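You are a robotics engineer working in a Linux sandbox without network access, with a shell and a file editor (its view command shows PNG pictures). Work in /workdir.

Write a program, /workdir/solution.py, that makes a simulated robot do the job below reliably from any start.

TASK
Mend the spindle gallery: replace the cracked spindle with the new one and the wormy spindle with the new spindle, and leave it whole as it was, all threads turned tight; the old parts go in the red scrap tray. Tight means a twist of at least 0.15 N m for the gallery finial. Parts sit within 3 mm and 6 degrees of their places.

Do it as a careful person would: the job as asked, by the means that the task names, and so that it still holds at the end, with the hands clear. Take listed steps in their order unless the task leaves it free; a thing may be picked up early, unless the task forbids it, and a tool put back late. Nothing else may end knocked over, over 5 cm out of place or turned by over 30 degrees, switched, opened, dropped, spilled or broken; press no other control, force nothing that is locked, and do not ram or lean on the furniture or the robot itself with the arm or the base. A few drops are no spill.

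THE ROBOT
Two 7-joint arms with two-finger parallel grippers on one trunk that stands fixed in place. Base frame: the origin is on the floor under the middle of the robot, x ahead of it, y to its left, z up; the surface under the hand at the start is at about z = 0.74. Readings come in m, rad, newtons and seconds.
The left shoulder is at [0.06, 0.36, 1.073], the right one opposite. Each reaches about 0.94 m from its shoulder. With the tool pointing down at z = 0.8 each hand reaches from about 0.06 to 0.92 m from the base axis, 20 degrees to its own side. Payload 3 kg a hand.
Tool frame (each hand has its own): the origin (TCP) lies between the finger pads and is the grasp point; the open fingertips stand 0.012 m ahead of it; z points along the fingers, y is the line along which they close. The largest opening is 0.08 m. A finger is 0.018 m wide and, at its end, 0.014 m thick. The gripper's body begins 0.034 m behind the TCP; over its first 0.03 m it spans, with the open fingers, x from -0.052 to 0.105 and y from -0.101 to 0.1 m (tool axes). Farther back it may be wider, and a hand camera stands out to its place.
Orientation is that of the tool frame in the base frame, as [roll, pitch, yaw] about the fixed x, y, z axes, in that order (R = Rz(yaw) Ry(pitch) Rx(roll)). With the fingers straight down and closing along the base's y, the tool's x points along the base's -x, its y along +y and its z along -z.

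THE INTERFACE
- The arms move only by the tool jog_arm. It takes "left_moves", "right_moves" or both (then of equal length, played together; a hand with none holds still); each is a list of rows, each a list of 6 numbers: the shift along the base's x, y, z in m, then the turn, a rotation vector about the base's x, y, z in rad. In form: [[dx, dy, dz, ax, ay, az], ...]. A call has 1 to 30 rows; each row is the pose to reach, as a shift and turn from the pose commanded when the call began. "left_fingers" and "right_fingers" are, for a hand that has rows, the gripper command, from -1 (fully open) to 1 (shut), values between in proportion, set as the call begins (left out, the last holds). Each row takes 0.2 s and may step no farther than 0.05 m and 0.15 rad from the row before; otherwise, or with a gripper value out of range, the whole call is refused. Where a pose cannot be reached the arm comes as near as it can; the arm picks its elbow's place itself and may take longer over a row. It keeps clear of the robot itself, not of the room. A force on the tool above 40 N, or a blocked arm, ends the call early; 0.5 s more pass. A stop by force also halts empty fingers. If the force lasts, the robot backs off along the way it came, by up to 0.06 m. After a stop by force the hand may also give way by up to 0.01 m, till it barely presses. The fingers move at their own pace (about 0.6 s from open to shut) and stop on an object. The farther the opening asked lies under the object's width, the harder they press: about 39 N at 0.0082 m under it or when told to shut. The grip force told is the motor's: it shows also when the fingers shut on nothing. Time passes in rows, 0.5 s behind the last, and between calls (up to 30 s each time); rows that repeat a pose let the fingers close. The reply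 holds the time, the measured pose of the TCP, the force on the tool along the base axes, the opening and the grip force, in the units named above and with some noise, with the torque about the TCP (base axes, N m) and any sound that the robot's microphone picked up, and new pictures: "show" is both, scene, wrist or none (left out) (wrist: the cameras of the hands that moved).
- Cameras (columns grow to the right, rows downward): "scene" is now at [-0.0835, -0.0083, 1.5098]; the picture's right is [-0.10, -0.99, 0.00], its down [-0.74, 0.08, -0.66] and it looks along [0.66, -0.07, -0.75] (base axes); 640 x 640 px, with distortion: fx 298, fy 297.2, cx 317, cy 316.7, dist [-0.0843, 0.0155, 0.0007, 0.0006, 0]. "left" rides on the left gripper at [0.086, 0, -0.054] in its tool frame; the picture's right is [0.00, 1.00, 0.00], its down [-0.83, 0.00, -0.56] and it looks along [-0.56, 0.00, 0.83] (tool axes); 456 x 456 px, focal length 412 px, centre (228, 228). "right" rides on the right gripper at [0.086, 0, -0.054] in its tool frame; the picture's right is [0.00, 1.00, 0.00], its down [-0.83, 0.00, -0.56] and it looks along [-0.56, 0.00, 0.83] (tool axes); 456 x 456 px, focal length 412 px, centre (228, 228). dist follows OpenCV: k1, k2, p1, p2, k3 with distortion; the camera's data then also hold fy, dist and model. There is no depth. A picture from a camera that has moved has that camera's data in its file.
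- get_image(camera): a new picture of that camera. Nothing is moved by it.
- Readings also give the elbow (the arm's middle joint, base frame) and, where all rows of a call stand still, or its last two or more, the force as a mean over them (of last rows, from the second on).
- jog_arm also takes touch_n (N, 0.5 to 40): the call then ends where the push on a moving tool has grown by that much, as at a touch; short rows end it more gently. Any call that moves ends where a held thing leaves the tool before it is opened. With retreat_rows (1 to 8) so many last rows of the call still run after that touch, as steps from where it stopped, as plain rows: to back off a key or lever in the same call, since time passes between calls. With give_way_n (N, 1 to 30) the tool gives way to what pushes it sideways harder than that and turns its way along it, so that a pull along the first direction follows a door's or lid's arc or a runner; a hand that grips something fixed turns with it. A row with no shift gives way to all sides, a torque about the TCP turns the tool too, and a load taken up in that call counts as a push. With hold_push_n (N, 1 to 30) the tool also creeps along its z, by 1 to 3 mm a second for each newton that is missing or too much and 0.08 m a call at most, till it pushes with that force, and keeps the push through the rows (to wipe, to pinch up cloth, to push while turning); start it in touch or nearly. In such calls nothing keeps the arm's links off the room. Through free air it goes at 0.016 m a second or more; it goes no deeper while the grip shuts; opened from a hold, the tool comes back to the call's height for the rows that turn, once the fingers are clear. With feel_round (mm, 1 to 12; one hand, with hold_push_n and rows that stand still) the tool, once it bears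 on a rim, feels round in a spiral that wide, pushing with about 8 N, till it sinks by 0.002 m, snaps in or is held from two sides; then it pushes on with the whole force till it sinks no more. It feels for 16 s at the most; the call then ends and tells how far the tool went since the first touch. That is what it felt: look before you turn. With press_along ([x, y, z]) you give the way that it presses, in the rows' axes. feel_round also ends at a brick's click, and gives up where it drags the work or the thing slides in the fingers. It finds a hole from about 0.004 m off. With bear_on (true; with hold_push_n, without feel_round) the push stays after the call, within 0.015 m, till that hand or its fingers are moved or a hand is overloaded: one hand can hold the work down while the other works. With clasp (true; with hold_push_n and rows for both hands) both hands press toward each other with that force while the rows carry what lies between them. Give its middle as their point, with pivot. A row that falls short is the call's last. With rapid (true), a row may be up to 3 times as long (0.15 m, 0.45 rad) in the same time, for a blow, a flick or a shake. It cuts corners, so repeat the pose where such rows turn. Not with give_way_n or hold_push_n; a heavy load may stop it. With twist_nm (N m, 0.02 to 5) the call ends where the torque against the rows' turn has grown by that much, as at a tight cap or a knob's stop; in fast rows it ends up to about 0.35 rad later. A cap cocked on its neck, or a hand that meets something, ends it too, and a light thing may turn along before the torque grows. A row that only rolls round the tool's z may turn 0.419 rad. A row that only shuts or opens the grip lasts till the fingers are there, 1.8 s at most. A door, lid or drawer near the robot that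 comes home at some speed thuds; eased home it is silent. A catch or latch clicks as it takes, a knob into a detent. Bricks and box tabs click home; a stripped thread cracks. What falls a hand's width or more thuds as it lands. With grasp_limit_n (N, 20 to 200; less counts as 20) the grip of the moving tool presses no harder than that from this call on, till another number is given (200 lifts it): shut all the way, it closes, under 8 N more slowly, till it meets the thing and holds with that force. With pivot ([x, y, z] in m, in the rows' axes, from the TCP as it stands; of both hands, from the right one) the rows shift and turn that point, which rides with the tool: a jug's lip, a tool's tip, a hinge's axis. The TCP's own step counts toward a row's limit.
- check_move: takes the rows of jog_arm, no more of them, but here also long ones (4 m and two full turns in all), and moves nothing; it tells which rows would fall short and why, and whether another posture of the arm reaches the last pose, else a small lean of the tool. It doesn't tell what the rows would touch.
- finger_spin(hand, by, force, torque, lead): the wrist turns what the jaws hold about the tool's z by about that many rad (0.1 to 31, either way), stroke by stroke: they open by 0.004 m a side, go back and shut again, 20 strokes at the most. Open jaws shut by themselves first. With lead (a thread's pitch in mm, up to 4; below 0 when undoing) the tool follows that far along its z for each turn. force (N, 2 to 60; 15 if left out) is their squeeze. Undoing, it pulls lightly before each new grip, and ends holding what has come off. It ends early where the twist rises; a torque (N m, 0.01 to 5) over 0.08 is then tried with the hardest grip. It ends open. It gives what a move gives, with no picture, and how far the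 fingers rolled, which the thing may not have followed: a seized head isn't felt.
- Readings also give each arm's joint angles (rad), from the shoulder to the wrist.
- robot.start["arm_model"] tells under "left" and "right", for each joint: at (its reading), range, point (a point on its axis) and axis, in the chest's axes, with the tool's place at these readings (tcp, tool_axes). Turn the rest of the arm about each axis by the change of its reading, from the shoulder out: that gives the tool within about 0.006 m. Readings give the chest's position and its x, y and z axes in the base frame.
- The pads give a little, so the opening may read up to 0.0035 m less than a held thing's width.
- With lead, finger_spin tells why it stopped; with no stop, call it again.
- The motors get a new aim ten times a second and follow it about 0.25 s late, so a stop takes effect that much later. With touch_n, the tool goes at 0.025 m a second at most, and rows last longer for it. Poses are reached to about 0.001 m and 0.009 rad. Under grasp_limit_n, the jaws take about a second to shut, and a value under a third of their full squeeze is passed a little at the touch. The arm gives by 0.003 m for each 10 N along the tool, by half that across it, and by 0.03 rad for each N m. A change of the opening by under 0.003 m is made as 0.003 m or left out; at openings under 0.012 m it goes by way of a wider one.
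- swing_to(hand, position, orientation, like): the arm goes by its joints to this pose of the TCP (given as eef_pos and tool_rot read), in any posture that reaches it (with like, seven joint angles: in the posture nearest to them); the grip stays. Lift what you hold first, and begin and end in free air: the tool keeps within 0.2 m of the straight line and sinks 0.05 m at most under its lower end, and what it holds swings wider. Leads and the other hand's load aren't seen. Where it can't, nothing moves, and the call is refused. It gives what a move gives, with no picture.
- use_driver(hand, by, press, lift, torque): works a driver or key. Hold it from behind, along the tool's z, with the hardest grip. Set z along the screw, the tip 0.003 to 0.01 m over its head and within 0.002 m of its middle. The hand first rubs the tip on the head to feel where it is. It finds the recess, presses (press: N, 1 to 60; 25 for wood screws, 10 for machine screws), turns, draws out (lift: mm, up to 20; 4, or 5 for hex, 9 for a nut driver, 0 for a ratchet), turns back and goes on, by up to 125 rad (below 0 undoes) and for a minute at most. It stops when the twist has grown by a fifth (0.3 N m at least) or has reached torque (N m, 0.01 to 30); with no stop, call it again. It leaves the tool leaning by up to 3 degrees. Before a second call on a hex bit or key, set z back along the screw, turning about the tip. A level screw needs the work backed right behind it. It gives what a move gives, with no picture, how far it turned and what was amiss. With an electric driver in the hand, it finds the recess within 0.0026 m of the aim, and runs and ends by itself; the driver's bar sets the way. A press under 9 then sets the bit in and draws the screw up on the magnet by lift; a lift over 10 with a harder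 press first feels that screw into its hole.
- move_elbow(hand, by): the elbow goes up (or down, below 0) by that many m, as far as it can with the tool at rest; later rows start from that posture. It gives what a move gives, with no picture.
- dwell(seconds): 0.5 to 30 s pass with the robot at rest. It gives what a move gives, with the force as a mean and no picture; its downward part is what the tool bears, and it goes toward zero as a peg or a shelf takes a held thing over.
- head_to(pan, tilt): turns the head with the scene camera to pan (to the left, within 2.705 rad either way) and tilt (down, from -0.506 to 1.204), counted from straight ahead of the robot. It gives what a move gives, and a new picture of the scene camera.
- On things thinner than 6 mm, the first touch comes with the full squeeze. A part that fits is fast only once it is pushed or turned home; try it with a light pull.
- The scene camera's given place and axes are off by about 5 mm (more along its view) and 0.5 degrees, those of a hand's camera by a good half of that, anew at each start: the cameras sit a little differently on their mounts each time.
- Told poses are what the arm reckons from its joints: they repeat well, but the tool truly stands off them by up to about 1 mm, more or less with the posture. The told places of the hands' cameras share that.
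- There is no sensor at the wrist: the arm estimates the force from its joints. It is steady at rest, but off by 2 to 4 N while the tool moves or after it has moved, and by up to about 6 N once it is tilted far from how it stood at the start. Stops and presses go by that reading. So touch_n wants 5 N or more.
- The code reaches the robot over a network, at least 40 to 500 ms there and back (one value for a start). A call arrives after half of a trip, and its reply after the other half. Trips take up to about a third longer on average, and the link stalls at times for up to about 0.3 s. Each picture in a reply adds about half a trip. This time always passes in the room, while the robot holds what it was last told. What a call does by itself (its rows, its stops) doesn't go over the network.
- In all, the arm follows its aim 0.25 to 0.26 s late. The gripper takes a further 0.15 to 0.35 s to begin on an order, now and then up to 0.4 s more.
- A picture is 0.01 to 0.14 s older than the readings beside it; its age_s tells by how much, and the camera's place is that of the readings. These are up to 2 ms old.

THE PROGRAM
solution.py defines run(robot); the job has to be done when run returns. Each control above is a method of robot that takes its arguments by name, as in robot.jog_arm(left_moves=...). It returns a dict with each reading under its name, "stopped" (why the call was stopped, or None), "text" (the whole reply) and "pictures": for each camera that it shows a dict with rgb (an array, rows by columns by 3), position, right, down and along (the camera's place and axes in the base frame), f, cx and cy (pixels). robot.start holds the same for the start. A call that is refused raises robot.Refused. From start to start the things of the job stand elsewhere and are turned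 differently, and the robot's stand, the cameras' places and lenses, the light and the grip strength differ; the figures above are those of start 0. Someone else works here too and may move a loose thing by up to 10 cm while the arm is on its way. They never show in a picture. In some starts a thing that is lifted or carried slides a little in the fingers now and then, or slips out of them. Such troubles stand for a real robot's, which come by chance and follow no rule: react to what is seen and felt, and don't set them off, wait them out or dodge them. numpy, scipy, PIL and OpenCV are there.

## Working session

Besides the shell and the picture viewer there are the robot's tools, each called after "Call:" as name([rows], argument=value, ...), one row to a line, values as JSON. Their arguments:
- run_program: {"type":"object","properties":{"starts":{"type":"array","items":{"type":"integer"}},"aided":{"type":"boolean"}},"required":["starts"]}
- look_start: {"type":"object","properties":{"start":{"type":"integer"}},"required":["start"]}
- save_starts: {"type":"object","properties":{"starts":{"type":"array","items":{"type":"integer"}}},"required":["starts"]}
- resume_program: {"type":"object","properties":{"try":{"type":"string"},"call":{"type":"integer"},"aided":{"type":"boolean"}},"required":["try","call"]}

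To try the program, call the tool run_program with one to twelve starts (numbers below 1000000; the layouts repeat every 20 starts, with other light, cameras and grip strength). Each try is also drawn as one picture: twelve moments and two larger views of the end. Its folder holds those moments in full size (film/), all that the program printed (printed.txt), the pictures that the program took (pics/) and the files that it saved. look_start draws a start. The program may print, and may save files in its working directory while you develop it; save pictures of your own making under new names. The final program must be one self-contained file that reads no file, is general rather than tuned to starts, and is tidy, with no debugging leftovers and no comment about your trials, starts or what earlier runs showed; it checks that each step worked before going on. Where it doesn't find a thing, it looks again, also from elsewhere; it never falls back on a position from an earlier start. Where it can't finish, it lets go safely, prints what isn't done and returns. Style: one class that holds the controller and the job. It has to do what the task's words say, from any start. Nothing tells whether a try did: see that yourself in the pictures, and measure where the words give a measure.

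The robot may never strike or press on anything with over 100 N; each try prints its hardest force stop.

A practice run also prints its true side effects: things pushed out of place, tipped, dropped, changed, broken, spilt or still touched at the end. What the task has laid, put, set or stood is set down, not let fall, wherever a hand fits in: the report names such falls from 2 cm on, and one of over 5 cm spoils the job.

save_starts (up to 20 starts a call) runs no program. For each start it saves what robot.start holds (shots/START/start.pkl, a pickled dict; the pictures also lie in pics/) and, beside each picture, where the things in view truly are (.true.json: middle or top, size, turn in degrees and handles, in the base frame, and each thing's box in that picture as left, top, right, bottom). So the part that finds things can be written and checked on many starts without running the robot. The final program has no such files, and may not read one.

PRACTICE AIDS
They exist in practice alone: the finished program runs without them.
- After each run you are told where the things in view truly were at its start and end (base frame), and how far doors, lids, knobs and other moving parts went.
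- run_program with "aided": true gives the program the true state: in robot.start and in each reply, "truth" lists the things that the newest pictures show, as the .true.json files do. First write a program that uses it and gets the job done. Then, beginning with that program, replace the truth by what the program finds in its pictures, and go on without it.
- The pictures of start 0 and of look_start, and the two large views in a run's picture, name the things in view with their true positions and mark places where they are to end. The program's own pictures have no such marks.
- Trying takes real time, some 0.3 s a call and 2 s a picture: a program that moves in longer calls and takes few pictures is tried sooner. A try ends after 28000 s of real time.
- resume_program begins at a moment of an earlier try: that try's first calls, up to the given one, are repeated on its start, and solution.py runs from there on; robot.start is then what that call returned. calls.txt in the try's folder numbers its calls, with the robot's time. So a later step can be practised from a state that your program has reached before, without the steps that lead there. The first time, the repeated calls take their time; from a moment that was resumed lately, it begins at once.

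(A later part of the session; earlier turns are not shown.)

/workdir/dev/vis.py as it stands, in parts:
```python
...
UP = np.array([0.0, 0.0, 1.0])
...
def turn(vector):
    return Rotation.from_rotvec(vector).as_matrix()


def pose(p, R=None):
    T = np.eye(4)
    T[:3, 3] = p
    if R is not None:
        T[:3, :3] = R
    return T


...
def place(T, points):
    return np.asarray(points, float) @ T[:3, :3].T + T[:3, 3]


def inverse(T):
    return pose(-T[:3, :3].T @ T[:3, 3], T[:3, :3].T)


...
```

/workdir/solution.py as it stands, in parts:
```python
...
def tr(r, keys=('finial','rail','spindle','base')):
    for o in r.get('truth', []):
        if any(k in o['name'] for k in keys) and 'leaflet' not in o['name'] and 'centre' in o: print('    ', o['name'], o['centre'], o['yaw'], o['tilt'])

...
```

View /workdir/pics/z.png

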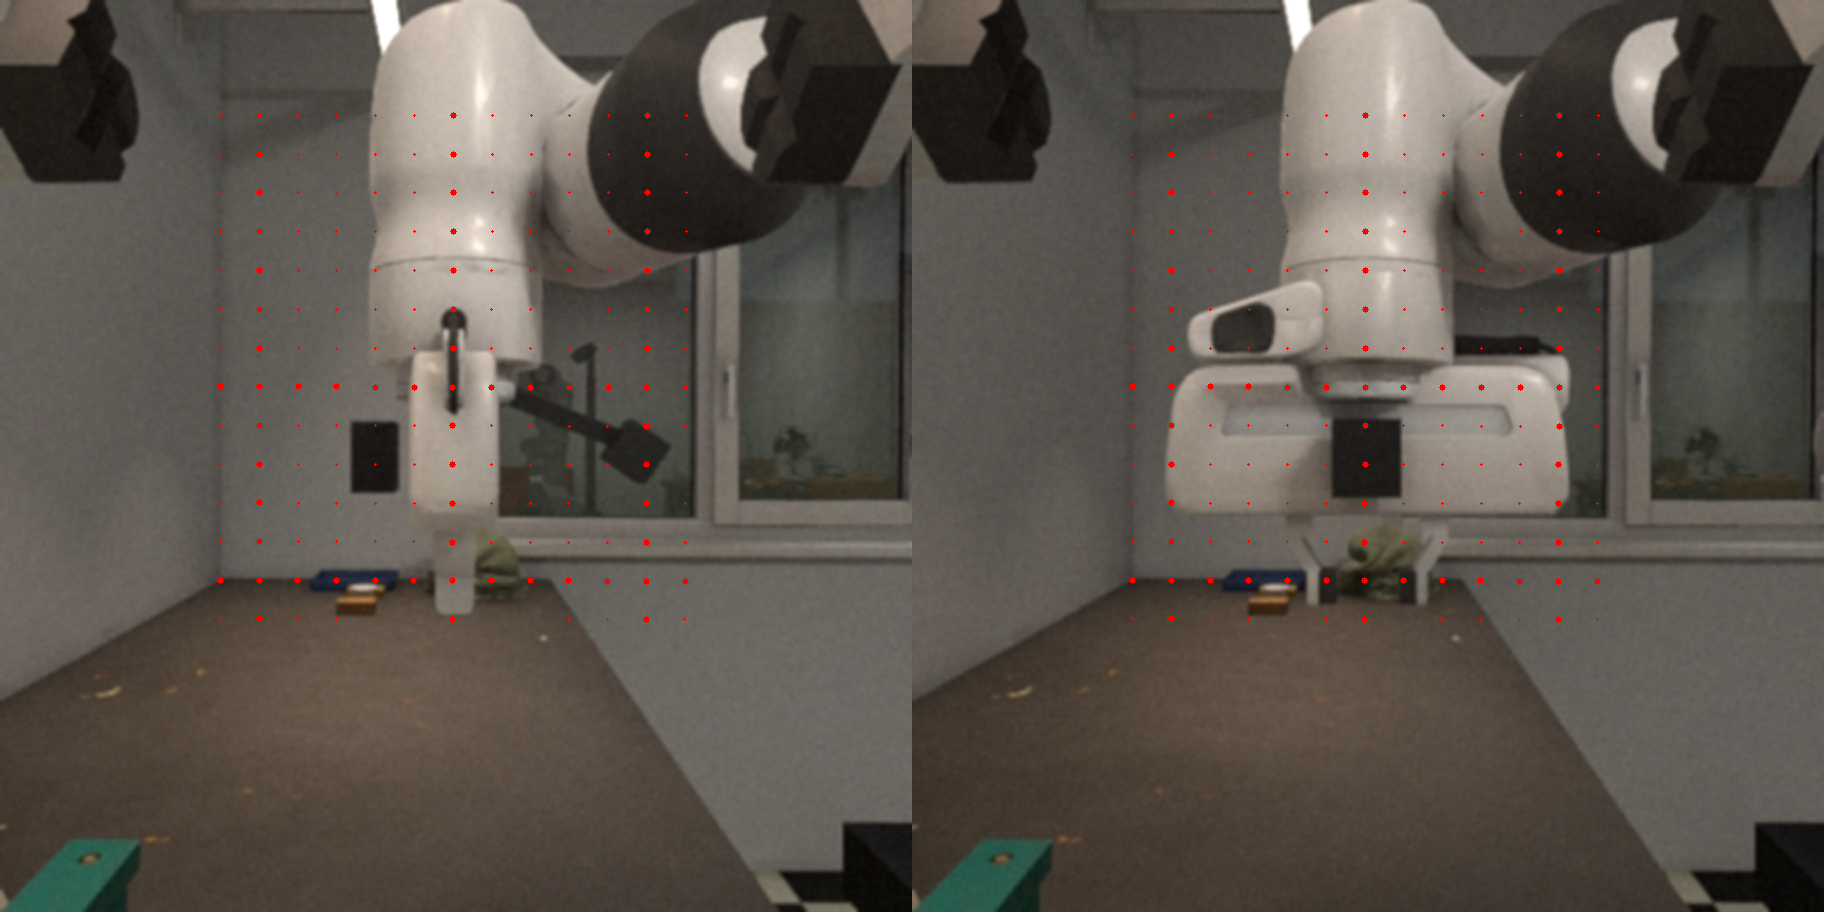

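```bash
cd /workdir && python3 - <<'EOF'
import json,glob
for s in range(20):
    t={}
    for f in glob.glob(f'shots/{s}/pics/*.true.json'):
        for o in json.load(open(f))['things']:
            if 'centre' in o: t[o['name']]=o
    g=t['gallery base']['centre']; tr=t['red scrap tray']
    import math
    print(s,g[:2],'R %.3f L %.3f'%(math.hypot(g[0]-.06,g[1]+.36),math.hypot(g[0]-.06,g[1]-.36)),'tray',round(tr['centre'][0]-g[0],3),round(tr['centre'][1]-g[1],3),tr['yaw'], 'leaf', t['spindle gallery leaflet']['centre'][:2], t['spindle gallery leaflet']['yaw'])
EOF
cat dev/vis.py > solution.py; cat >> solution.py <<'EOF'

CAMERA = pose([0.086, 0, -0.054], np.array([[0, 1, 0], [-0.8276, 0, -0.5613], [-0.5613, 0, 0.8276]]).T)
SIDE = {'left': 1, 'right': -1}

def tool_pose(p, yaw=0.0, lean=0.0):
    return pose(p, turn(UP * yaw) @ turn([0, -lean, 0]) @ np.diag([-1.0, 1.0, -1.0]))

def viewpoint(target, distance, yaw, lean):
    T = tool_pose(np.zeros(3), yaw, lean)
    T[:3, 3] = target - place(T @ CAMERA, [0, 0, distance])
    return T

class Job:
    def __init__(self, robot):
        self.robot, self.now = robot, robot.start
    def call(self, name, **kw):
        self.now = getattr(self.robot, name)(**kw)
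        return self.now['stopped']
    def tool(self, hand):
        return pose(self.now[hand + '_eef_pos'], Rotation.from_euler('xyz', self.now[hand + '_tool_rot']).as_matrix())
    def move(self, hand, goal, step=0.045, **kw):
        start = self.tool(hand)
        shift = goal[:3, 3] - start[:3, 3]
        a = Rotation.from_matrix(goal[:3, :3] @ start[:3, :3].T).as_rotvec()
        n = int(max(1, np.ceil(np.linalg.norm(shift) / step), np.ceil(np.linalg.norm(a) / 0.14)))
        kw[hand + '_moves'] = [(np.r_[shift, a] * (i + 1) / n).tolist() for i in range(n)]
        t0 = self.now['time']
        self.call('jog_arm', **kw)
        e = inverse(goal) @ self.tool(hand)
        print(hand, goal[:3, 3].round(3), 'rows', n, 'dt %.1f' % (self.now['time'] - t0), 'err %.4f %.3f' % (np.linalg.norm(e[:3, 3]), Rotation.from_matrix(e[:3, :3]).magnitude()), self.now[hand + '_joint angles'], self.now['stopped'])

def run(robot):
    j = Job(robot)
    for h in SIDE:
        j.move(h, tool_pose([0.42, 0.41 * SIDE[h], 1.10]))
    j.call('head_to', pan=0.0, tilt=0.8)
    truth = {o['name']: np.array(o['centre']) for o in j.now['truth'] if 'centre' in o}
    G = truth['gallery base'] * [1, 1, 0]
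    import json
    json.dump(j.now['truth'], open('truth.json', 'w'))
    for h in SIDE:
        s = SIDE[h]
        views = [([0, 0, 0.83], 0.42, 0, 0.2), ([0, 0.05 * s, 0.86], 0.26, 1.0 * s, -0.4), ([0, 0.02 * s, 0.86], 0.28, -0.7 * s, 0.0), ([0, 0.077, 0.82], 0.26, 0, 0.5), ([0, -0.077, 0.82], 0.26, 0, 0.5)]
        for p, d, yaw, lean in views:
            j.move(h, viewpoint(G + p, d, yaw, lean), show='wrist')
        if h == 'left':
            j.move(h, viewpoint(G + [-0.155, 0.16, 0.81], 0.28, 0, 0.3), show='wrist')
            for p in ([-0.155, 0.19, 0.93], [-0.155, 0.13, 0.93], [0, 0.102, 0.95], [0, -0.052, 0.95]):
                j.move(h, tool_pose(G + p, 0, 0.55), show='wrist', left_fingers=0.2)
            t = truth['red scrap tray']
            j.move(h, tool_pose([t[0], t[1] + 0.04, 0.97], 0.5, 0.0), show='wrist')
            j.move(h, tool_pose([t[0], t[1] + 0.04, 0.95], np.pi / 2, -0.55), show='wrist')
            j.move(h, tool_pose([t[0], t[1] + 0.04, 0.83], np.pi / 2, -0.55), show='wrist')
            j.move(h, tool_pose([t[0], t[1] + 0.04, 0.99], np.pi / 2, -0.55))
        else:
            j.move(h, tool_pose(G + [0, 0, 0.96]), show='wrist')
            j.move(h, viewpoint(G + [-0.15, 0.03, 0.74], 0.38, 0, -0.3), show='wrist')
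            j.move(h, tool_pose(G + [0, -0.55, 0.98], np.pi / 2), show='wrist')
        j.move(h, tool_pose([0.42, 0.41 * s, 1.10]))
EOF
```

```text
0 [0.67, -0.005] R 0.706 L 0.711 tray -0.173 -0.104 -90.0 leaf [0.837, -0.047] -93.0
Traceback (most recent call last):
  File "<stdin>", line 9, in <module>
KeyError: 'spindle gallery leaflet'
```

Call:
run_program(starts=[20,21,22,23,24,25,26,27,28,29,30,31], aided=true)

```text
start 20: the program crashed; ended at 6 s after 3 calls; force stops 0; side effects: none; picture: runs/010_start20/film.png
truly, at the start (base frame, m): spindle middle [0.515, 0.185, 0.808], turned -90.0 degrees; spindle middle [0.67, 0.047, 0.818], turned -90.0 degrees; spindle middle [0.515, 0.125, 0.808], turned -90.0 degrees; spindle middle [0.67, -0.107, 0.818], turned -90.0 degrees; top rail middle [0.67, -0.005, 0.869], turned -90.0 degrees; gallery finial middle [0.67, -0.005, 0.891], turned -90.0 degrees; cracked spindle middle [0.67, 0.097, 0.818], turned -90.0 degrees; wormy spindle middle [0.67, -0.057, 0.818], turned -90.0 degrees; scrap tray top [0.497, -0.109, 0.744], turned -90.0 degrees; red tape gun middle [0.614, 0.434, 0.769], turned 10.0 degrees; gallery base middle [0.67, -0.005, 0.817], turned -90.0 degrees; spindle gallery leaflet middle [0.837, -0.047, 0.873], turned -93.0 degrees; red scrap tray middle [0.497, -0.109, 0.757], turned -90.0 degrees
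truly, at the end (base frame, m): spindle middle [0.515, 0.185, 0.808], turned -90.0 degrees; spindle middle [0.67, 0.047, 0.818], turned -90.0 degrees; spindle middle [0.515, 0.125, 0.808], turned -90.0 degrees; spindle middle [0.67, -0.107, 0.818], turned -90.0 degrees; top rail middle [0.67, -0.005, 0.869], turned -90.0 degrees; gallery finial middle [0.67, -0.005, 0.891], turned -90.0 degrees; cracked spindle middle [0.67, 0.097, 0.818], turned -90.0 degrees; wormy spindle middle [0.67, -0.057, 0.818], turned -90.0 degrees; scrap tray top [0.497, -0.109, 0.744], turned -90.0 degrees; red tape gun middle [0.614, 0.434, 0.769], turned 10.0 degrees; brown carton right bottom flap middle [0.492, 0.655, 0.745], turned to -0.0 degrees (shut 90.0, open 0.0); brown carton back bottom flap middle [0.488, 0.685, 0.751], turned to 0.0 degrees (shut 90.0, open 0.0)
truly, parts that move: brown carton right bottom flap turns from 90 (shut) to 0 (open) degrees: -0 at the start, -0 to -0 on the way, -0 at the end; brown carton back bottom flap turns from 90 (shut) to 0 (open) degrees: 0 at the start, 0 to 0 on the way, 0 at the end
left [0.42 0.41 1.1 ] rows 6 dt 1.8 err 0.0005 0.004 [0.003, -0.607, -0.126, 2.573, -0.073, 1.173, -0.072] None
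right [ 0.42 -0.41  1.1 ] rows 6 dt 2.6 err 0.0005 0.001 [-0.031, -0.602, -0.094, 2.569, -0.058, 1.175, -0.087] None
Traceback (most recent call last):
  File "solution.py", line 298, in run
    G = truth['gallery base'] * [1, 1, 0]
        ~~~~~^^^^^^^^^^^^^^^^
KeyError: 'gallery base'

start 21: the program crashed; ended at 5 s after 3 calls; force stops 0; side effects: none; picture: runs/010_start21/film.png
truly, at the start (base frame, m): spindle middle [0.515, 0.135, 0.808], turned -90.0 degrees; spindle middle [0.67, -0.003, 0.818], turned -90.0 degrees; spindle middle [0.515, 0.075, 0.808], turned -90.0 degrees; spindle middle [0.67, -0.157, 0.818], turned -90.0 degrees; top rail middle [0.67, -0.055, 0.869], turned -90.0 degrees; gallery finial middle [0.67, -0.055, 0.891], turned -90.0 degrees; cracked spindle middle [0.67, 0.047, 0.818], turned -90.0 degrees; wormy spindle middle [0.67, -0.107, 0.818], turned -90.0 degrees; scrap tray top [0.512, -0.159, 0.744], turned -85.0 degrees; red tape gun middle [0.614, 0.384, 0.769], turned 10.0 degrees; gallery base middle [0.67, -0.055, 0.817], turned -90.0 degrees; red scrap tray middle [0.512, -0.159, 0.757], turned -85.0 degrees; spindle gallery leaflet middle [0.867, -0.079, 0.873], turned -102.0 degrees
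truly, at the end (base frame, m): spindle middle [0.515, 0.135, 0.808], turned -90.0 degrees; spindle middle [0.67, -0.003, 0.818], turned -90.0 degrees; spindle middle [0.515, 0.075, 0.808], turned -90.0 degrees; spindle middle [0.67, -0.157, 0.818], turned -90.0 degrees; top rail middle [0.67, -0.055, 0.869], turned -90.0 degrees; gallery finial middle [0.67, -0.055, 0.891], turned -90.0 degrees; cracked spindle middle [0.67, 0.047, 0.818], turned -90.0 degrees; wormy spindle middle [0.67, -0.107, 0.818], turned -90.0 degrees; scrap tray top [0.512, -0.159, 0.744], turned -85.0 degrees; red tape gun middle [0.614, 0.384, 0.769], turned 10.0 degrees; brown carton back bottom flap middle [0.488, 0.635, 0.751], turned to 0.0 degrees (shut 90.0, open 0.0); red scrap tray middle [0.512, -0.159, 0.757], turned -85.0 degrees; brown carton back wall middle [0.58, 0.635, 0.751], turned to 178.0 degrees (shut 90.0, open 0.0)
truly, parts that move: brown carton right bottom flap turns from 90 (shut) to 0 (open) degrees: -0 at the start, -0 to -0 on the way, -0 at the end; brown carton back bottom flap turns from 90 (shut) to 0 (open) degrees: 0 at the start, 0 to 0 on the way, 0 at the end; brown carton back wall turns from 90 (shut) to 0 (open) degrees: 178 at the start, 178 to 178 on the way, 178 at the end
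left [0.42 0.41 1.1 ] rows 5 dt 1.6 err 0.0010 0.005 [0.009, -0.609, -0.131, 2.573, -0.077, 1.173, -0.068] None
right [ 0.42 -0.41  1.1 ] rows 6 dt 1.8 err 0.0009 0.006 [0.007, -0.611, -0.129, 2.574, -0.077, 1.171, -0.072] None
Traceback (most recent call last):
  File "solution.py", line 298, in run
    G = truth['gallery base'] * [1, 1, 0]
        ~~~~~^^^^^^^^^^^^^^^^
KeyError: 'gallery base'

start 22: the program crashed; ended at 5 s after 3 calls; force stops 0; side effects: none; picture: runs/010_start22/film.png
truly, at the start (base frame, m): spindle middle [0.565, 0.085, 0.808], turned -90.0 degrees; spindle middle [0.72, -0.053, 0.818], turned -90.0 degrees; spindle middle [0.565, 0.025, 0.808], turned -90.0 degrees; spindle middle [0.72, -0.207, 0.818], turned -90.0 degrees; top rail middle [0.72, -0.105, 0.869], turned -90.0 degrees; gallery finial middle [0.72, -0.105, 0.891], turned -90.0 degrees; cracked spindle middle [0.72, -0.003, 0.818], turned -90.0 degrees; wormy spindle middle [0.72, -0.157, 0.818], turned -90.0 degrees; scrap tray top [0.558, -0.151, 0.744], turned 167.0 degrees; red tape gun middle [0.664, 0.334, 0.769], turned 10.0 degrees; red scrap tray middle [0.558, -0.151, 0.757], turned 167.0 degrees; gallery base middle [0.72, -0.105, 0.817], turned -90.0 degrees
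truly, at the end (base frame, m): spindle middle [0.565, 0.085, 0.808], turned -90.0 degrees; spindle middle [0.72, -0.053, 0.818], turned -90.0 degrees; spindle middle [0.565, 0.025, 0.808], turned -90.0 degrees; spindle middle [0.72, -0.207, 0.818], turned -90.0 degrees; top rail middle [0.72, -0.105, 0.869], turned -90.0 degrees; gallery finial middle [0.72, -0.105, 0.891], turned -90.0 degrees; cracked spindle middle [0.72, -0.003, 0.818], turned -90.0 degrees; wormy spindle middle [0.72, -0.157, 0.818], turned -90.0 degrees; scrap tray top [0.558, -0.151, 0.744], turned 167.0 degrees; brown carton right bottom flap middle [0.542, 0.555, 0.745], turned to -0.0 degrees (shut 90.0, open 0.0); brown carton back bottom flap middle [0.538, 0.585, 0.751], turned to 0.0 degrees (shut 90.0, open 0.0); red tape gun middle [0.664, 0.334, 0.769], turned 10.0 degrees; brown carton back wall middle [0.63, 0.585, 0.751], turned to 178.0 degrees (shut 90.0, open 0.0)
truly, parts that move: brown carton right bottom flap turns from 90 (shut) to 0 (open) degrees: -0 at the start, -0 to -0 on the way, -0 at the end; brown carton back bottom flap turns from 90 (shut) to 0 (open) degrees: 0 at the start, 0 to 0 on the way, 0 at the end; brown carton back wall turns from 90 (shut) to 0 (open) degrees: 178 at the start, 178 to 178 on the way, 178 at the end
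left [0.42 0.41 1.1 ] rows 7 dt 2.0 err 0.0004 0.004 [0.084, -0.614, -0.195, 2.571, -0.119, 1.178, -0.033] None
right [ 0.42 -0.41  1.1 ] rows 6 dt 1.7 err 0.0015 0.005 [-0.026, -0.611, -0.099, 2.576, -0.059, 1.171, -0.087] None
Traceback (most recent call last):
  File "solution.py", line 298, in run
    G = truth['gallery base'] * [1, 1, 0]
        ~~~~~^^^^^^^^^^^^^^^^
KeyError: 'gallery base'

start 23: the program crashed; ended at 6 s after 3 calls; force stops 0; side effects: none; picture: runs/010_start23/film.png
truly, at the start (base frame, m): spindle middle [0.515, 0.135, 0.808], turned -90.0 degrees; spindle middle [0.67, -0.003, 0.818], turned -90.0 degrees; spindle middle [0.515, 0.075, 0.808], turned -90.0 degrees; spindle middle [0.67, -0.157, 0.818], turned -90.0 degrees; top rail middle [0.67, -0.055, 0.869], turned -90.0 degrees; gallery finial middle [0.67, -0.055, 0.891], turned -90.0 degrees; cracked spindle middle [0.67, 0.047, 0.818], turned -90.0 degrees; wormy spindle middle [0.67, -0.107, 0.818], turned -90.0 degrees; scrap tray top [0.495, -0.081, 0.744], turned -78.0 degrees; red tape gun middle [0.614, 0.384, 0.769], turned 10.0 degrees; red scrap tray middle [0.495, -0.081, 0.757], turned -78.0 degrees; gallery base middle [0.67, -0.055, 0.817], turned -90.0 degrees; spindle gallery leaflet middle [0.863, -0.001, 0.873], turned -97.0 degrees
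truly, at the end (base frame, m): spindle middle [0.515, 0.135, 0.808], turned -90.0 degrees; spindle middle [0.67, -0.003, 0.818], turned -90.0 degrees; spindle middle [0.515, 0.075, 0.808], turned -90.0 degrees; spindle middle [0.67, -0.157, 0.818], turned -90.0 degrees; top rail middle [0.67, -0.055, 0.869], turned -90.0 degrees; gallery finial middle [0.67, -0.055, 0.891], turned -90.0 degrees; cracked spindle middle [0.67, 0.047, 0.818], turned -90.0 degrees; wormy spindle middle [0.67, -0.107, 0.818], turned -90.0 degrees; scrap tray top [0.495, -0.081, 0.744], turned -78.0 degrees; red tape gun middle [0.614, 0.384, 0.769], turned 10.0 degrees; brown carton right bottom flap middle [0.492, 0.605, 0.745], turned to -0.0 degrees (shut 90.0, open 0.0); brown carton back bottom flap middle [0.488, 0.635, 0.751], turned to 0.0 degrees (shut 90.0, open 0.0); brown carton right wall middle [0.58, 0.605, 0.745], turned to 2.0 degrees (shut 90.0, open 0.0); brown carton back wall middle [0.58, 0.635, 0.751], turned to 178.0 degrees (shut 90.0, open 0.0)
truly, parts that move: brown carton right bottom flap turns from 90 (shut) to 0 (open) degrees: -0 at the start, -0 to -0 on the way, -0 at the end; brown carton back bottom flap turns from 90 (shut) to 0 (open) degrees: 0 at the start, 0 to 0 on the way, 0 at the end; brown carton right wall turns from 90 (shut) to 0 (open) degrees: 2 at the start, 2 to 2 on the way, 2 at the end; brown carton back wall turns from 90 (shut) to 0 (open) degrees: 178 at the start, 178 to 178 on the way, 178 at the end
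left [0.42 0.41 1.1 ] rows 7 dt 2.0 err 0.0012 0.006 [-0.037, -0.607, -0.091, 2.576, -0.052, 1.168, -0.091] None
right [ 0.42 -0.41  1.1 ] rows 6 dt 2.5 err 0.0004 0.001 [0.012, -0.607, -0.133, 2.571, -0.082, 1.175, -0.066] None
Traceback (most recent call last):
  File "solution.py", line 298, in run
    G = truth['gallery base'] * [1, 1, 0]
        ~~~~~^^^^^^^^^^^^^^^^
KeyError: 'gallery base'

start 24: the program crashed; ended at 5 s after 3 calls; force stops 0; side effects: none; picture: runs/010_start24/film.png
truly, at the start (base frame, m): spindle middle [0.465, 0.235, 0.808], turned -90.0 degrees; spindle middle [0.62, 0.097, 0.818], turned -90.0 degrees; spindle middle [0.465, 0.175, 0.808], turned -90.0 degrees; spindle middle [0.62, -0.057, 0.818], turned -90.0 degrees; top rail middle [0.62, 0.045, 0.869], turned -90.0 degrees; gallery finial middle [0.62, 0.045, 0.891], turned -90.0 degrees; cracked spindle middle [0.62, 0.147, 0.818], turned -90.0 degrees; wormy spindle middle [0.62, -0.007, 0.818], turned -90.0 degrees; scrap tray top [0.47, -0.081, 0.744], turned -86.0 degrees; red scrap tray middle [0.47, -0.081, 0.757], turned -86.0 degrees; gallery base middle [0.62, 0.045, 0.817], turned -90.0 degrees; red tape gun middle [0.564, 0.484, 0.769], turned 10.0 degrees
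truly, at the end (base frame, m): spindle middle [0.465, 0.235, 0.808], turned -90.0 degrees; spindle middle [0.62, 0.097, 0.818], turned -90.0 degrees; spindle middle [0.465, 0.175, 0.808], turned -90.0 degrees; spindle middle [0.62, -0.057, 0.818], turned -90.0 degrees; top rail middle [0.62, 0.045, 0.869], turned -90.0 degrees; gallery finial middle [0.62, 0.045, 0.891], turned -90.0 degrees; cracked spindle middle [0.62, 0.147, 0.818], turned -90.0 degrees; wormy spindle middle [0.62, -0.007, 0.818], turned -90.0 degrees; scrap tray top [0.47, -0.081, 0.744], turned -86.0 degrees; red tape gun middle [0.564, 0.484, 0.769], turned 10.0 degrees
left [0.42 0.41 1.1 ] rows 3 dt 1.2 err 0.0004 0.004 [-0.04, -0.604, -0.089, 2.573, -0.051, 1.171, -0.094] None
right [ 0.42 -0.41  1.1 ] rows 7 dt 2.7 err 0.0006 0.004 [0.075, -0.609, -0.187, 2.567, -0.113, 1.18, -0.031] None
Traceback (most recent call last):
  File "solution.py", line 298, in run
    G = truth['gallery base'] * [1, 1, 0]
        ~~~~~^^^^^^^^^^^^^^^^
KeyError: 'gallery base'

start 25: the program crashed; ended at 5 s after 3 calls; force stops 0; side effects: none; picture: runs/010_start25/film.png
truly, at the start (base frame, m): spindle middle [0.615, 0.135, 0.808], turned -90.0 degrees; spindle middle [0.77, -0.003, 0.818], turned -90.0 degrees; spindle middle [0.615, 0.075, 0.808], turned -90.0 degrees; spindle middle [0.77, -0.157, 0.818], turned -90.0 degrees; top rail middle [0.77, -0.055, 0.869], turned -90.0 degrees; gallery finial middle [0.77, -0.055, 0.891], turned -90.0 degrees; cracked spindle middle [0.77, 0.047, 0.818], turned -90.0 degrees; wormy spindle middle [0.77, -0.107, 0.818], turned -90.0 degrees; scrap tray top [0.629, -0.16, 0.744], turned 94.0 degrees; red scrap tray middle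 [0.629, -0.16, 0.757], turned 94.0 degrees; red tape gun middle [0.714, 0.384, 0.769], turned 10.0 degrees; gallery base middle [0.77, -0.055, 0.817], turned -90.0 degrees
truly, at the end (base frame, m): spindle middle [0.615, 0.135, 0.808], turned -90.0 degrees; spindle middle [0.77, -0.003, 0.818], turned -90.0 degrees; spindle middle [0.615, 0.075, 0.808], turned -90.0 degrees; spindle middle [0.77, -0.157, 0.818], turned -90.0 degrees; top rail middle [0.77, -0.055, 0.869], turned -90.0 degrees; gallery finial middle [0.77, -0.055, 0.891], turned -90.0 degrees; cracked spindle middle [0.77, 0.047, 0.818], turned -90.0 degrees; wormy spindle middle [0.77, -0.107, 0.818], turned -90.0 degrees; scrap tray top [0.629, -0.16, 0.744], turned 94.0 degrees; brown carton right bottom flap middle [0.592, 0.605, 0.745], turned to -0.0 degrees (shut 90.0, open 0.0); brown carton back bottom flap middle [0.588, 0.635, 0.751], turned to 0.0 degrees (shut 90.0, open 0.0)
truly, parts that move: brown carton right bottom flap turns from 90 (shut) to 0 (open) degrees: -0 at the start, -0 to -0 on the way, -0 at the end; brown carton back bottom flap turns from 90 (shut) to 0 (open) degrees: 0 at the start, 0 to 0 on the way, 0 at the end
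left [0.42 0.41 1.1 ] rows 5 dt 1.6 err 0.0002 0.003 [-0.023, -0.604, -0.103, 2.571, -0.061, 1.173, -0.084] None
right [ 0.42 -0.41  1.1 ] rows 6 dt 1.7 err 0.0008 0.006 [0.01, -0.611, -0.133, 2.574, -0.077, 1.171, -0.07] None
Traceback (most recent call last):
  File "solution.py", line 298, in run
    G = truth['gallery base'] * [1, 1, 0]
        ~~~~~^^^^^^^^^^^^^^^^
KeyError: 'gallery base'

start 26: the program crashed; ended at 5 s after 3 calls; force stops 0; side effects: none; picture: runs/010_start26/film.png
truly, at the start (base frame, m): spindle middle [0.515, 0.185, 0.808], turned -90.0 degrees; spindle middle [0.67, 0.047, 0.818], turned -90.0 degrees; spindle middle [0.515, 0.125, 0.808], turned -90.0 degrees; spindle middle [0.67, -0.107, 0.818], turned -90.0 degrees; top rail middle [0.67, -0.005, 0.869], turned -90.0 degrees; gallery finial middle [0.67, -0.005, 0.891], turned -90.0 degrees; cracked spindle middle [0.67, 0.097, 0.818], turned -90.0 degrees; wormy spindle middle [0.67, -0.057, 0.818], turned -90.0 degrees; scrap tray top [0.512, -0.167, 0.744], turned -85.0 degrees; red scrap tray middle [0.512, -0.167, 0.757], turned -85.0 degrees; gallery base middle [0.67, -0.005, 0.817], turned -90.0 degrees; red tape gun middle [0.614, 0.434, 0.769], turned 10.0 degrees; spindle gallery leaflet middle [0.85, 0.028, 0.873], turned -89.0 degrees
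truly, at the end (base frame, m): spindle middle [0.515, 0.185, 0.808], turned -90.0 degrees; spindle middle [0.67, 0.047, 0.818], turned -90.0 degrees; spindle middle [0.515, 0.125, 0.808], turned -90.0 degrees; spindle middle [0.67, -0.107, 0.818], turned -90.0 degrees; top rail middle [0.67, -0.005, 0.869], turned -90.0 degrees; gallery finial middle [0.67, -0.005, 0.891], turned -90.0 degrees; cracked spindle middle [0.67, 0.097, 0.818], turned -90.0 degrees; wormy spindle middle [0.67, -0.057, 0.818], turned -90.0 degrees; scrap tray top [0.512, -0.167, 0.744], turned -85.0 degrees; red tape gun middle [0.614, 0.434, 0.769], turned 10.0 degrees; red scrap tray middle [0.512, -0.167, 0.757], turned -85.0 degrees; brown carton right bottom flap middle [0.492, 0.655, 0.745], turned to -0.0 degrees (shut 90.0, open 0.0); brown carton back bottom flap middle [0.488, 0.685, 0.751], turned to 0.0 degrees (shut 90.0, open 0.0)
truly, parts that move: brown carton right bottom flap turns from 90 (shut) to 0 (open) degrees: -0 at the start, -0 to -0 on the way, -0 at the end; brown carton back bottom flap turns from 90 (shut) to 0 (open) degrees: 0 at the start, 0 to 0 on the way, 0 at the end
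left [0.42 0.41 1.1 ] rows 5 dt 1.6 err 0.0011 0.004 [-0.017, -0.607, -0.11, 2.574, -0.065, 1.169, -0.082] None
right [ 0.42 -0.41  1.1 ] rows 7 dt 1.9 err 0.0013 0.005 [-0.003, -0.613, -0.122, 2.574, -0.072, 1.173, -0.077] None
Traceback (most recent call last):
  File "solution.py", line 298, in run
    G = truth['gallery base'] * [1, 1, 0]
        ~~~~~^^^^^^^^^^^^^^^^
KeyError: 'gallery base'

start 27: the program crashed; ended at 6 s after 3 calls; force stops 0; side effects: none; picture: runs/010_start27/film.png
truly, at the start (base frame, m): spindle middle [0.515, 0.135, 0.808], turned -90.0 degrees; spindle middle [0.67, -0.003, 0.818], turned -90.0 degrees; spindle middle [0.515, 0.075, 0.808], turned -90.0 degrees; spindle middle [0.67, -0.157, 0.818], turned -90.0 degrees; top rail middle [0.67, -0.055, 0.869], turned -90.0 degrees; gallery finial middle [0.67, -0.055, 0.891], turned -90.0 degrees; cracked spindle middle [0.67, 0.047, 0.818], turned -90.0 degrees; wormy spindle middle [0.67, -0.107, 0.818], turned -90.0 degrees; scrap tray top [0.506, -0.134, 0.744], turned -103.0 degrees; red tape gun middle [0.614, 0.384, 0.769], turned 10.0 degrees; red scrap tray middle [0.506, -0.134, 0.757], turned -103.0 degrees; gallery base middle [0.67, -0.055, 0.817], turned -90.0 degrees
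truly, at the end (base frame, m): spindle middle [0.515, 0.135, 0.808], turned -90.0 degrees; spindle middle [0.67, -0.003, 0.818], turned -90.0 degrees; spindle middle [0.515, 0.075, 0.808], turned -90.0 degrees; spindle middle [0.67, -0.157, 0.818], turned -90.0 degrees; top rail middle [0.67, -0.055, 0.869], turned -90.0 degrees; gallery finial middle [0.67, -0.055, 0.891], turned -90.0 degrees; cracked spindle middle [0.67, 0.047, 0.818], turned -90.0 degrees; wormy spindle middle [0.67, -0.107, 0.818], turned -90.0 degrees; scrap tray top [0.506, -0.134, 0.744], turned -103.0 degrees; red tape gun middle [0.614, 0.384, 0.769], turned 10.0 degrees; brown carton right bottom flap middle [0.492, 0.605, 0.745], turned to -0.0 degrees (shut 90.0, open 0.0); brown carton back bottom flap middle [0.488, 0.635, 0.751], turned to 0.0 degrees (shut 90.0, open 0.0); brown carton back wall middle [0.58, 0.635, 0.751], turned to 178.0 degrees (shut 90.0, open 0.0)
truly, parts that move: brown carton right bottom flap turns from 90 (shut) to 0 (open) degrees: -0 at the start, -0 to -0 on the way, -0 at the end; brown carton back bottom flap turns from 90 (shut) to 0 (open) degrees: 0 at the start, 0 to 0 on the way, 0 at the end; brown carton back wall turns from 90 (shut) to 0 (open) degrees: 178 at the start, 178 to 178 on the way, 178 at the end
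left [0.42 0.41 1.1 ] rows 6 dt 2.6 err 0.0008 0.002 [-0.04, -0.599, -0.087, 2.569, -0.052, 1.171, -0.089] None
right [ 0.42 -0.41  1.1 ] rows 5 dt 2.4 err 0.0008 0.003 [-0.019, -0.604, -0.105, 2.571, -0.063, 1.171, -0.082] None
Traceback (most recent call last):
  File "solution.py", line 298, in run
    G = truth['gallery base'] * [1, 1, 0]
        ~~~~~^^^^^^^^^^^^^^^^
KeyError: 'gallery base'

start 28: the program crashed; ended at 5 s after 3 calls; force stops 0; side effects: none; picture: runs/010_start28/film.png
truly, at the start (base frame, m): spindle middle [0.465, 0.135, 0.808], turned -90.0 degrees; spindle middle [0.62, -0.003, 0.818], turned -90.0 degrees; spindle middle [0.465, 0.075, 0.808], turned -90.0 degrees; spindle middle [0.62, -0.157, 0.818], turned -90.0 degrees; top rail middle [0.62, -0.055, 0.869], turned -90.0 degrees; gallery finial middle [0.62, -0.055, 0.891], turned -90.0 degrees; cracked spindle middle [0.62, 0.047, 0.818], turned -90.0 degrees; wormy spindle middle [0.62, -0.107, 0.818], turned -90.0 degrees; scrap tray top [0.451, -0.178, 0.744], turned -84.0 degrees; gallery base middle [0.62, -0.055, 0.817], turned -90.0 degrees; red scrap tray middle [0.451, -0.178, 0.757], turned -84.0 degrees; spindle gallery leaflet middle [0.869, -0.079, 0.873], turned -86.0 degrees; red tape gun middle [0.564, 0.384, 0.769], turned 10.0 degrees
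truly, at the end (base frame, m): spindle middle [0.465, 0.135, 0.808], turned -90.0 degrees; spindle middle [0.62, -0.003, 0.818], turned -90.0 degrees; spindle middle [0.465, 0.075, 0.808], turned -90.0 degrees; spindle middle [0.62, -0.157, 0.818], turned -90.0 degrees; top rail middle [0.62, -0.055, 0.869], turned -90.0 degrees; gallery finial middle [0.62, -0.055, 0.891], turned -90.0 degrees; cracked spindle middle [0.62, 0.047, 0.818], turned -90.0 degrees; wormy spindle middle [0.62, -0.107, 0.818], turned -90.0 degrees; scrap tray top [0.451, -0.178, 0.744], turned -84.0 degrees; red tape gun middle [0.564, 0.384, 0.769], turned 10.0 degrees; brown carton right bottom flap middle [0.442, 0.605, 0.745], turned to -0.0 degrees (shut 90.0, open 0.0); brown carton back bottom flap middle [0.438, 0.635, 0.751], turned to 0.0 degrees (shut 90.0, open 0.0); red scrap tray middle [0.451, -0.178, 0.757], turned -84.0 degrees; brown carton back wall middle [0.53, 0.635, 0.751], turned to 178.0 degrees (shut 90.0, open 0.0)
truly, parts that move: brown carton right bottom flap turns from 90 (shut) to 0 (open) degrees: -0 at the start, -0 to -0 on the way, -0 at the end; brown carton back bottom flap turns from 90 (shut) to 0 (open) degrees: 0 at the start, 0 to 0 on the way, 0 at the end; brown carton back wall turns from 90 (shut) to 0 (open) degrees: 178 at the start, 178 to 178 on the way, 178 at the end
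left [0.42 0.41 1.1 ] rows 7 dt 2.0 err 0.0003 0.004 [0.086, -0.614, -0.199, 2.569, -0.12, 1.178, -0.031] None
right [ 0.42 -0.41  1.1 ] rows 6 dt 1.7 err 0.0003 0.007 [-0.009, -0.606, -0.117, 2.571, -0.068, 1.173, -0.073] None
Traceback (most recent call last):
  File "solution.py", line 298, in run
    G = truth['gallery base'] * [1, 1, 0]
        ~~~~~^^^^^^^^^^^^^^^^
KeyError: 'gallery base'

start 29: the program crashed; ended at 7 s after 3 calls; force stops 0; side effects: none; picture: runs/010_start29/film.png
truly, at the start (base frame, m): spindle middle [0.565, 0.135, 0.808], turned -90.0 degrees; spindle middle [0.72, -0.003, 0.818], turned -90.0 degrees; spindle middle [0.565, 0.075, 0.808], turned -90.0 degrees; spindle middle [0.72, -0.157, 0.818], turned -90.0 degrees; top rail middle [0.72, -0.055, 0.869], turned -90.0 degrees; gallery finial middle [0.72, -0.055, 0.891], turned -90.0 degrees; cracked spindle middle [0.72, 0.047, 0.818], turned -90.0 degrees; wormy spindle middle [0.72, -0.107, 0.818], turned -90.0 degrees; scrap tray top [0.579, -0.225, 0.744], turned -79.0 degrees; red scrap tray middle [0.579, -0.225, 0.757], turned -79.0 degrees; gallery base middle [0.72, -0.055, 0.817], turned -90.0 degrees; red tape gun middle [0.664, 0.384, 0.769], turned 10.0 degrees
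truly, at the end (base frame, m): spindle middle [0.565, 0.135, 0.808], turned -90.0 degrees; spindle middle [0.72, -0.003, 0.818], turned -90.0 degrees; spindle middle [0.565, 0.075, 0.808], turned -90.0 degrees; spindle middle [0.72, -0.157, 0.818], turned -90.0 degrees; top rail middle [0.72, -0.055, 0.869], turned -90.0 degrees; gallery finial middle [0.72, -0.055, 0.891], turned -90.0 degrees; cracked spindle middle [0.72, 0.047, 0.818], turned -90.0 degrees; wormy spindle middle [0.72, -0.107, 0.818], turned -90.0 degrees; scrap tray top [0.579, -0.225, 0.744], turned -79.0 degrees; brown carton right bottom flap middle [0.543, 0.605, 0.745], turned to -0.0 degrees (shut 90.0, open 0.0); red tape gun middle [0.664, 0.384, 0.769], turned 10.0 degrees; red scrap tray middle [0.579, -0.225, 0.757], turned -79.0 degrees; brown carton back bottom flap middle [0.539, 0.635, 0.751], turned to 0.0 degrees (shut 90.0, open 0.0)
truly, parts that move: brown carton right bottom flap turns from 90 (shut) to 0 (open) degrees: -0 at the start, -0 to -0 on the way, -0 at the end; brown carton back bottom flap turns from 90 (shut) to 0 (open) degrees: 0 at the start, 0 to 0 on the way, 0 at the end
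left [0.42 0.41 1.1 ] rows 7 dt 2.9 err 0.0006 0.001 [0.099, -0.613, -0.208, 2.567, -0.129, 1.18, -0.023] None
right [ 0.42 -0.41  1.1 ] rows 5 dt 1.8 err 0.0008 0.004 [-0.042, -0.607, -0.087, 2.574, -0.051, 1.169, -0.094] None
Traceback (most recent call last):
  File "solution.py", line 298, in run
    G = truth['gallery base'] * [1, 1, 0]
        ~~~~~^^^^^^^^^^^^^^^^
KeyError: 'gallery base'

start 30: the program crashed; ended at 4 s after 3 calls; force stops 0; side effects: none; picture: runs/010_start30/film.png
truly, at the start (base frame, m): spindle middle [0.465, 0.185, 0.808], turned -90.0 degrees; spindle middle [0.62, 0.047, 0.818], turned -90.0 degrees; spindle middle [0.465, 0.125, 0.808], turned -90.0 degrees; spindle middle [0.62, -0.107, 0.818], turned -90.0 degrees; top rail middle [0.62, -0.005, 0.869], turned -90.0 degrees; gallery finial middle [0.62, -0.005, 0.891], turned -90.0 degrees; cracked spindle middle [0.62, 0.097, 0.818], turned -90.0 degrees; wormy spindle middle [0.62, -0.057, 0.818], turned -90.0 degrees; scrap tray top [0.456, -0.154, 0.744], turned -75.0 degrees; red tape gun middle [0.564, 0.434, 0.769], turned 10.0 degrees; red scrap tray middle [0.456, -0.154, 0.757], turned -75.0 degrees; gallery base middle [0.62, -0.005, 0.817], turned -90.0 degrees; spindle gallery leaflet middle [0.911, 0.11, 0.873], turned -89.0 degrees
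truly, at the end (base frame, m): spindle middle [0.465, 0.185, 0.808], turned -90.0 degrees; spindle middle [0.62, 0.047, 0.818], turned -90.0 degrees; spindle middle [0.465, 0.125, 0.808], turned -90.0 degrees; spindle middle [0.62, -0.107, 0.818], turned -90.0 degrees; top rail middle [0.62, -0.005, 0.869], turned -90.0 degrees; gallery finial middle [0.62, -0.005, 0.891], turned -90.0 degrees; cracked spindle middle [0.62, 0.097, 0.818], turned -90.0 degrees; wormy spindle middle [0.62, -0.057, 0.818], turned -90.0 degrees; scrap tray top [0.456, -0.154, 0.744], turned -75.0 degrees; red tape gun middle [0.564, 0.434, 0.769], turned 10.0 degrees; brown carton right bottom flap middle [0.443, 0.655, 0.745], turned to -0.0 degrees (shut 90.0, open 0.0); red scrap tray middle [0.456, -0.154, 0.757], turned -75.0 degrees; brown carton back bottom flap middle [0.439, 0.685, 0.751], turned to 0.0 degrees (shut 90.0, open 0.0)
truly, parts that move: brown carton right bottom flap turns from 90 (shut) to 0 (open) degrees: -0 at the start, -0 to -0 on the way, -0 at the end; brown carton back bottom flap turns from 90 (shut) to 0 (open) degrees: 0 at the start, 0 to 0 on the way, 0 at the end
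left [0.42 0.41 1.1 ] rows 5 dt 1.6 err 0.0005 0.005 [0.0, -0.609, -0.126, 2.574, -0.073, 1.171, -0.073] None
right [ 0.42 -0.41  1.1 ] rows 5 dt 1.6 err 0.0014 0.004 [-0.01, -0.609, -0.115, 2.573, -0.068, 1.175, -0.08] None
Traceback (most recent call last):
  File "solution.py", line 298, in run
    G = truth['gallery base'] * [1, 1, 0]
        ~~~~~^^^^^^^^^^^^^^^^
KeyError: 'gallery base'

start 31: the program crashed; ended at 6 s after 3 calls; force stops 0; side effects: none; picture: runs/010_start31/film.png
truly, at the start (base frame, m): spindle middle [0.515, 0.135, 0.808], turned -90.0 degrees; spindle middle [0.67, -0.003, 0.818], turned -90.0 degrees; spindle middle [0.515, 0.075, 0.808], turned -90.0 degrees; spindle middle [0.67, -0.157, 0.818], turned -90.0 degrees; top rail middle [0.67, -0.055, 0.869], turned -90.0 degrees; gallery finial middle [0.67, -0.055, 0.891], turned -90.0 degrees; cracked spindle middle [0.67, 0.047, 0.818], turned -90.0 degrees; wormy spindle middle [0.67, -0.107, 0.818], turned -90.0 degrees; scrap tray top [0.503, -0.184, 0.744], turned -83.0 degrees; gallery base middle [0.67, -0.055, 0.817], turned -90.0 degrees; red tape gun middle [0.614, 0.384, 0.769], turned 10.0 degrees; red scrap tray middle [0.503, -0.184, 0.757], turned -83.0 degrees; spindle gallery leaflet middle [0.903, 0.022, 0.873], turned -102.0 degrees
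truly, at the end (base frame, m): spindle middle [0.515, 0.135, 0.808], turned -90.0 degrees; spindle middle [0.67, -0.003, 0.818], turned -90.0 degrees; spindle middle [0.515, 0.075, 0.808], turned -90.0 degrees; spindle middle [0.67, -0.157, 0.818], turned -90.0 degrees; top rail middle [0.67, -0.055, 0.869], turned -90.0 degrees; gallery finial middle [0.67, -0.055, 0.891], turned -90.0 degrees; cracked spindle middle [0.67, 0.047, 0.818], turned -90.0 degrees; wormy spindle middle [0.67, -0.107, 0.818], turned -90.0 degrees; scrap tray top [0.503, -0.184, 0.744], turned -83.0 degrees; red tape gun middle [0.614, 0.384, 0.769], turned 10.0 degrees; brown carton right bottom flap middle [0.492, 0.605, 0.745], turned to -0.0 degrees (shut 90.0, open 0.0); brown carton back bottom flap middle [0.488, 0.635, 0.751], turned to 0.0 degrees (shut 90.0, open 0.0); red scrap tray middle [0.503, -0.184, 0.757], turned -83.0 degrees; brown carton back wall middle [0.58, 0.635, 0.751], turned to 178.0 degrees (shut 90.0, open 0.0)
truly, parts that move: brown carton right bottom flap turns from 90 (shut) to 0 (open) degrees: -0 at the start, -0 to -0 on the way, -0 at the end; brown carton back bottom flap turns from 90 (shut) to 0 (open) degrees: 0 at the start, 0 to 0 on the way, 0 at the end; brown carton back wall turns from 90 (shut) to 0 (open) degrees: 178 at the start, 178 to 178 on the way, 178 at the end
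left [0.42 0.41 1.1 ] rows 7 dt 2.8 err 0.0014 0.002 [0.028, -0.602, -0.145, 2.566, -0.089, 1.175, -0.056] None
right [ 0.42 -0.41  1.1 ] rows 5 dt 1.6 err 0.0003 0.003 [-0.031, -0.606, -0.096, 2.571, -0.058, 1.171, -0.089] None
Traceback (most recent call last):
  File "solution.py", line 298, in run
    G = truth['gallery base'] * [1, 1, 0]
        ~~~~~^^^^^^^^^^^^^^^^
KeyError: 'gallery base'
```

```bash
cd /workdir; ls runs; cat runs/*_start25/printed.txt; ls runs/*_start25 runs/*_start25/pics
```

```text
002_start0
003_start0
004_start0
005_start0
006_start0
007_start0
008_start0
009_start0
010_start20
010_start21
010_start22
010_start23
010_start24
010_start25
010_start26
010_start27
010_start28
010_start29
010_start30
010_start31
left [0.42 0.41 1.1 ] rows 5 dt 1.6 err 0.0002 0.003 [-0.023, -0.604, -0.103, 2.571, -0.061, 1.173, -0.084] None
right [ 0.42 -0.41  1.1 ] rows 6 dt 1.7 err 0.0008 0.006 [0.01, -0.611, -0.133, 2.574, -0.077, 1.171, -0.07] None
Traceback (most recent call last):
  File "solution.py", line 298, in run
    G = truth['gallery base'] * [1, 1, 0]
        ~~~~~^^^^^^^^^^^^^^^^
KeyError: 'gallery base'
runs/010_start25:
calls.txt
film
film.png
pics
printed.txt
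solution.py

runs/010_start25/pics:
000_left.json
000_left.png
000_right.json
000_right.png
000_scene.json
000_scene.png
003_scene.json
003_scene.png
```

```bash
cd /workdir && python3 - <<'EOF'
s=open('solution.py').read()
s=s.replace("for o in j.now['truth'] if","for o in robot.start['truth'] if").replace("json.dump(j.now['truth']","json.dump(robot.start['truth']")
s=s.replace("self.now['stopped'])\n\ndef run","self.now['stopped'], file=LOG, flush=True)\n\nLOG = open('log.txt', 'w')\ndef run")
open('solution.py','w').write(s)
EOF
rm -rf runs/010_*
```

```text
(no output)
```

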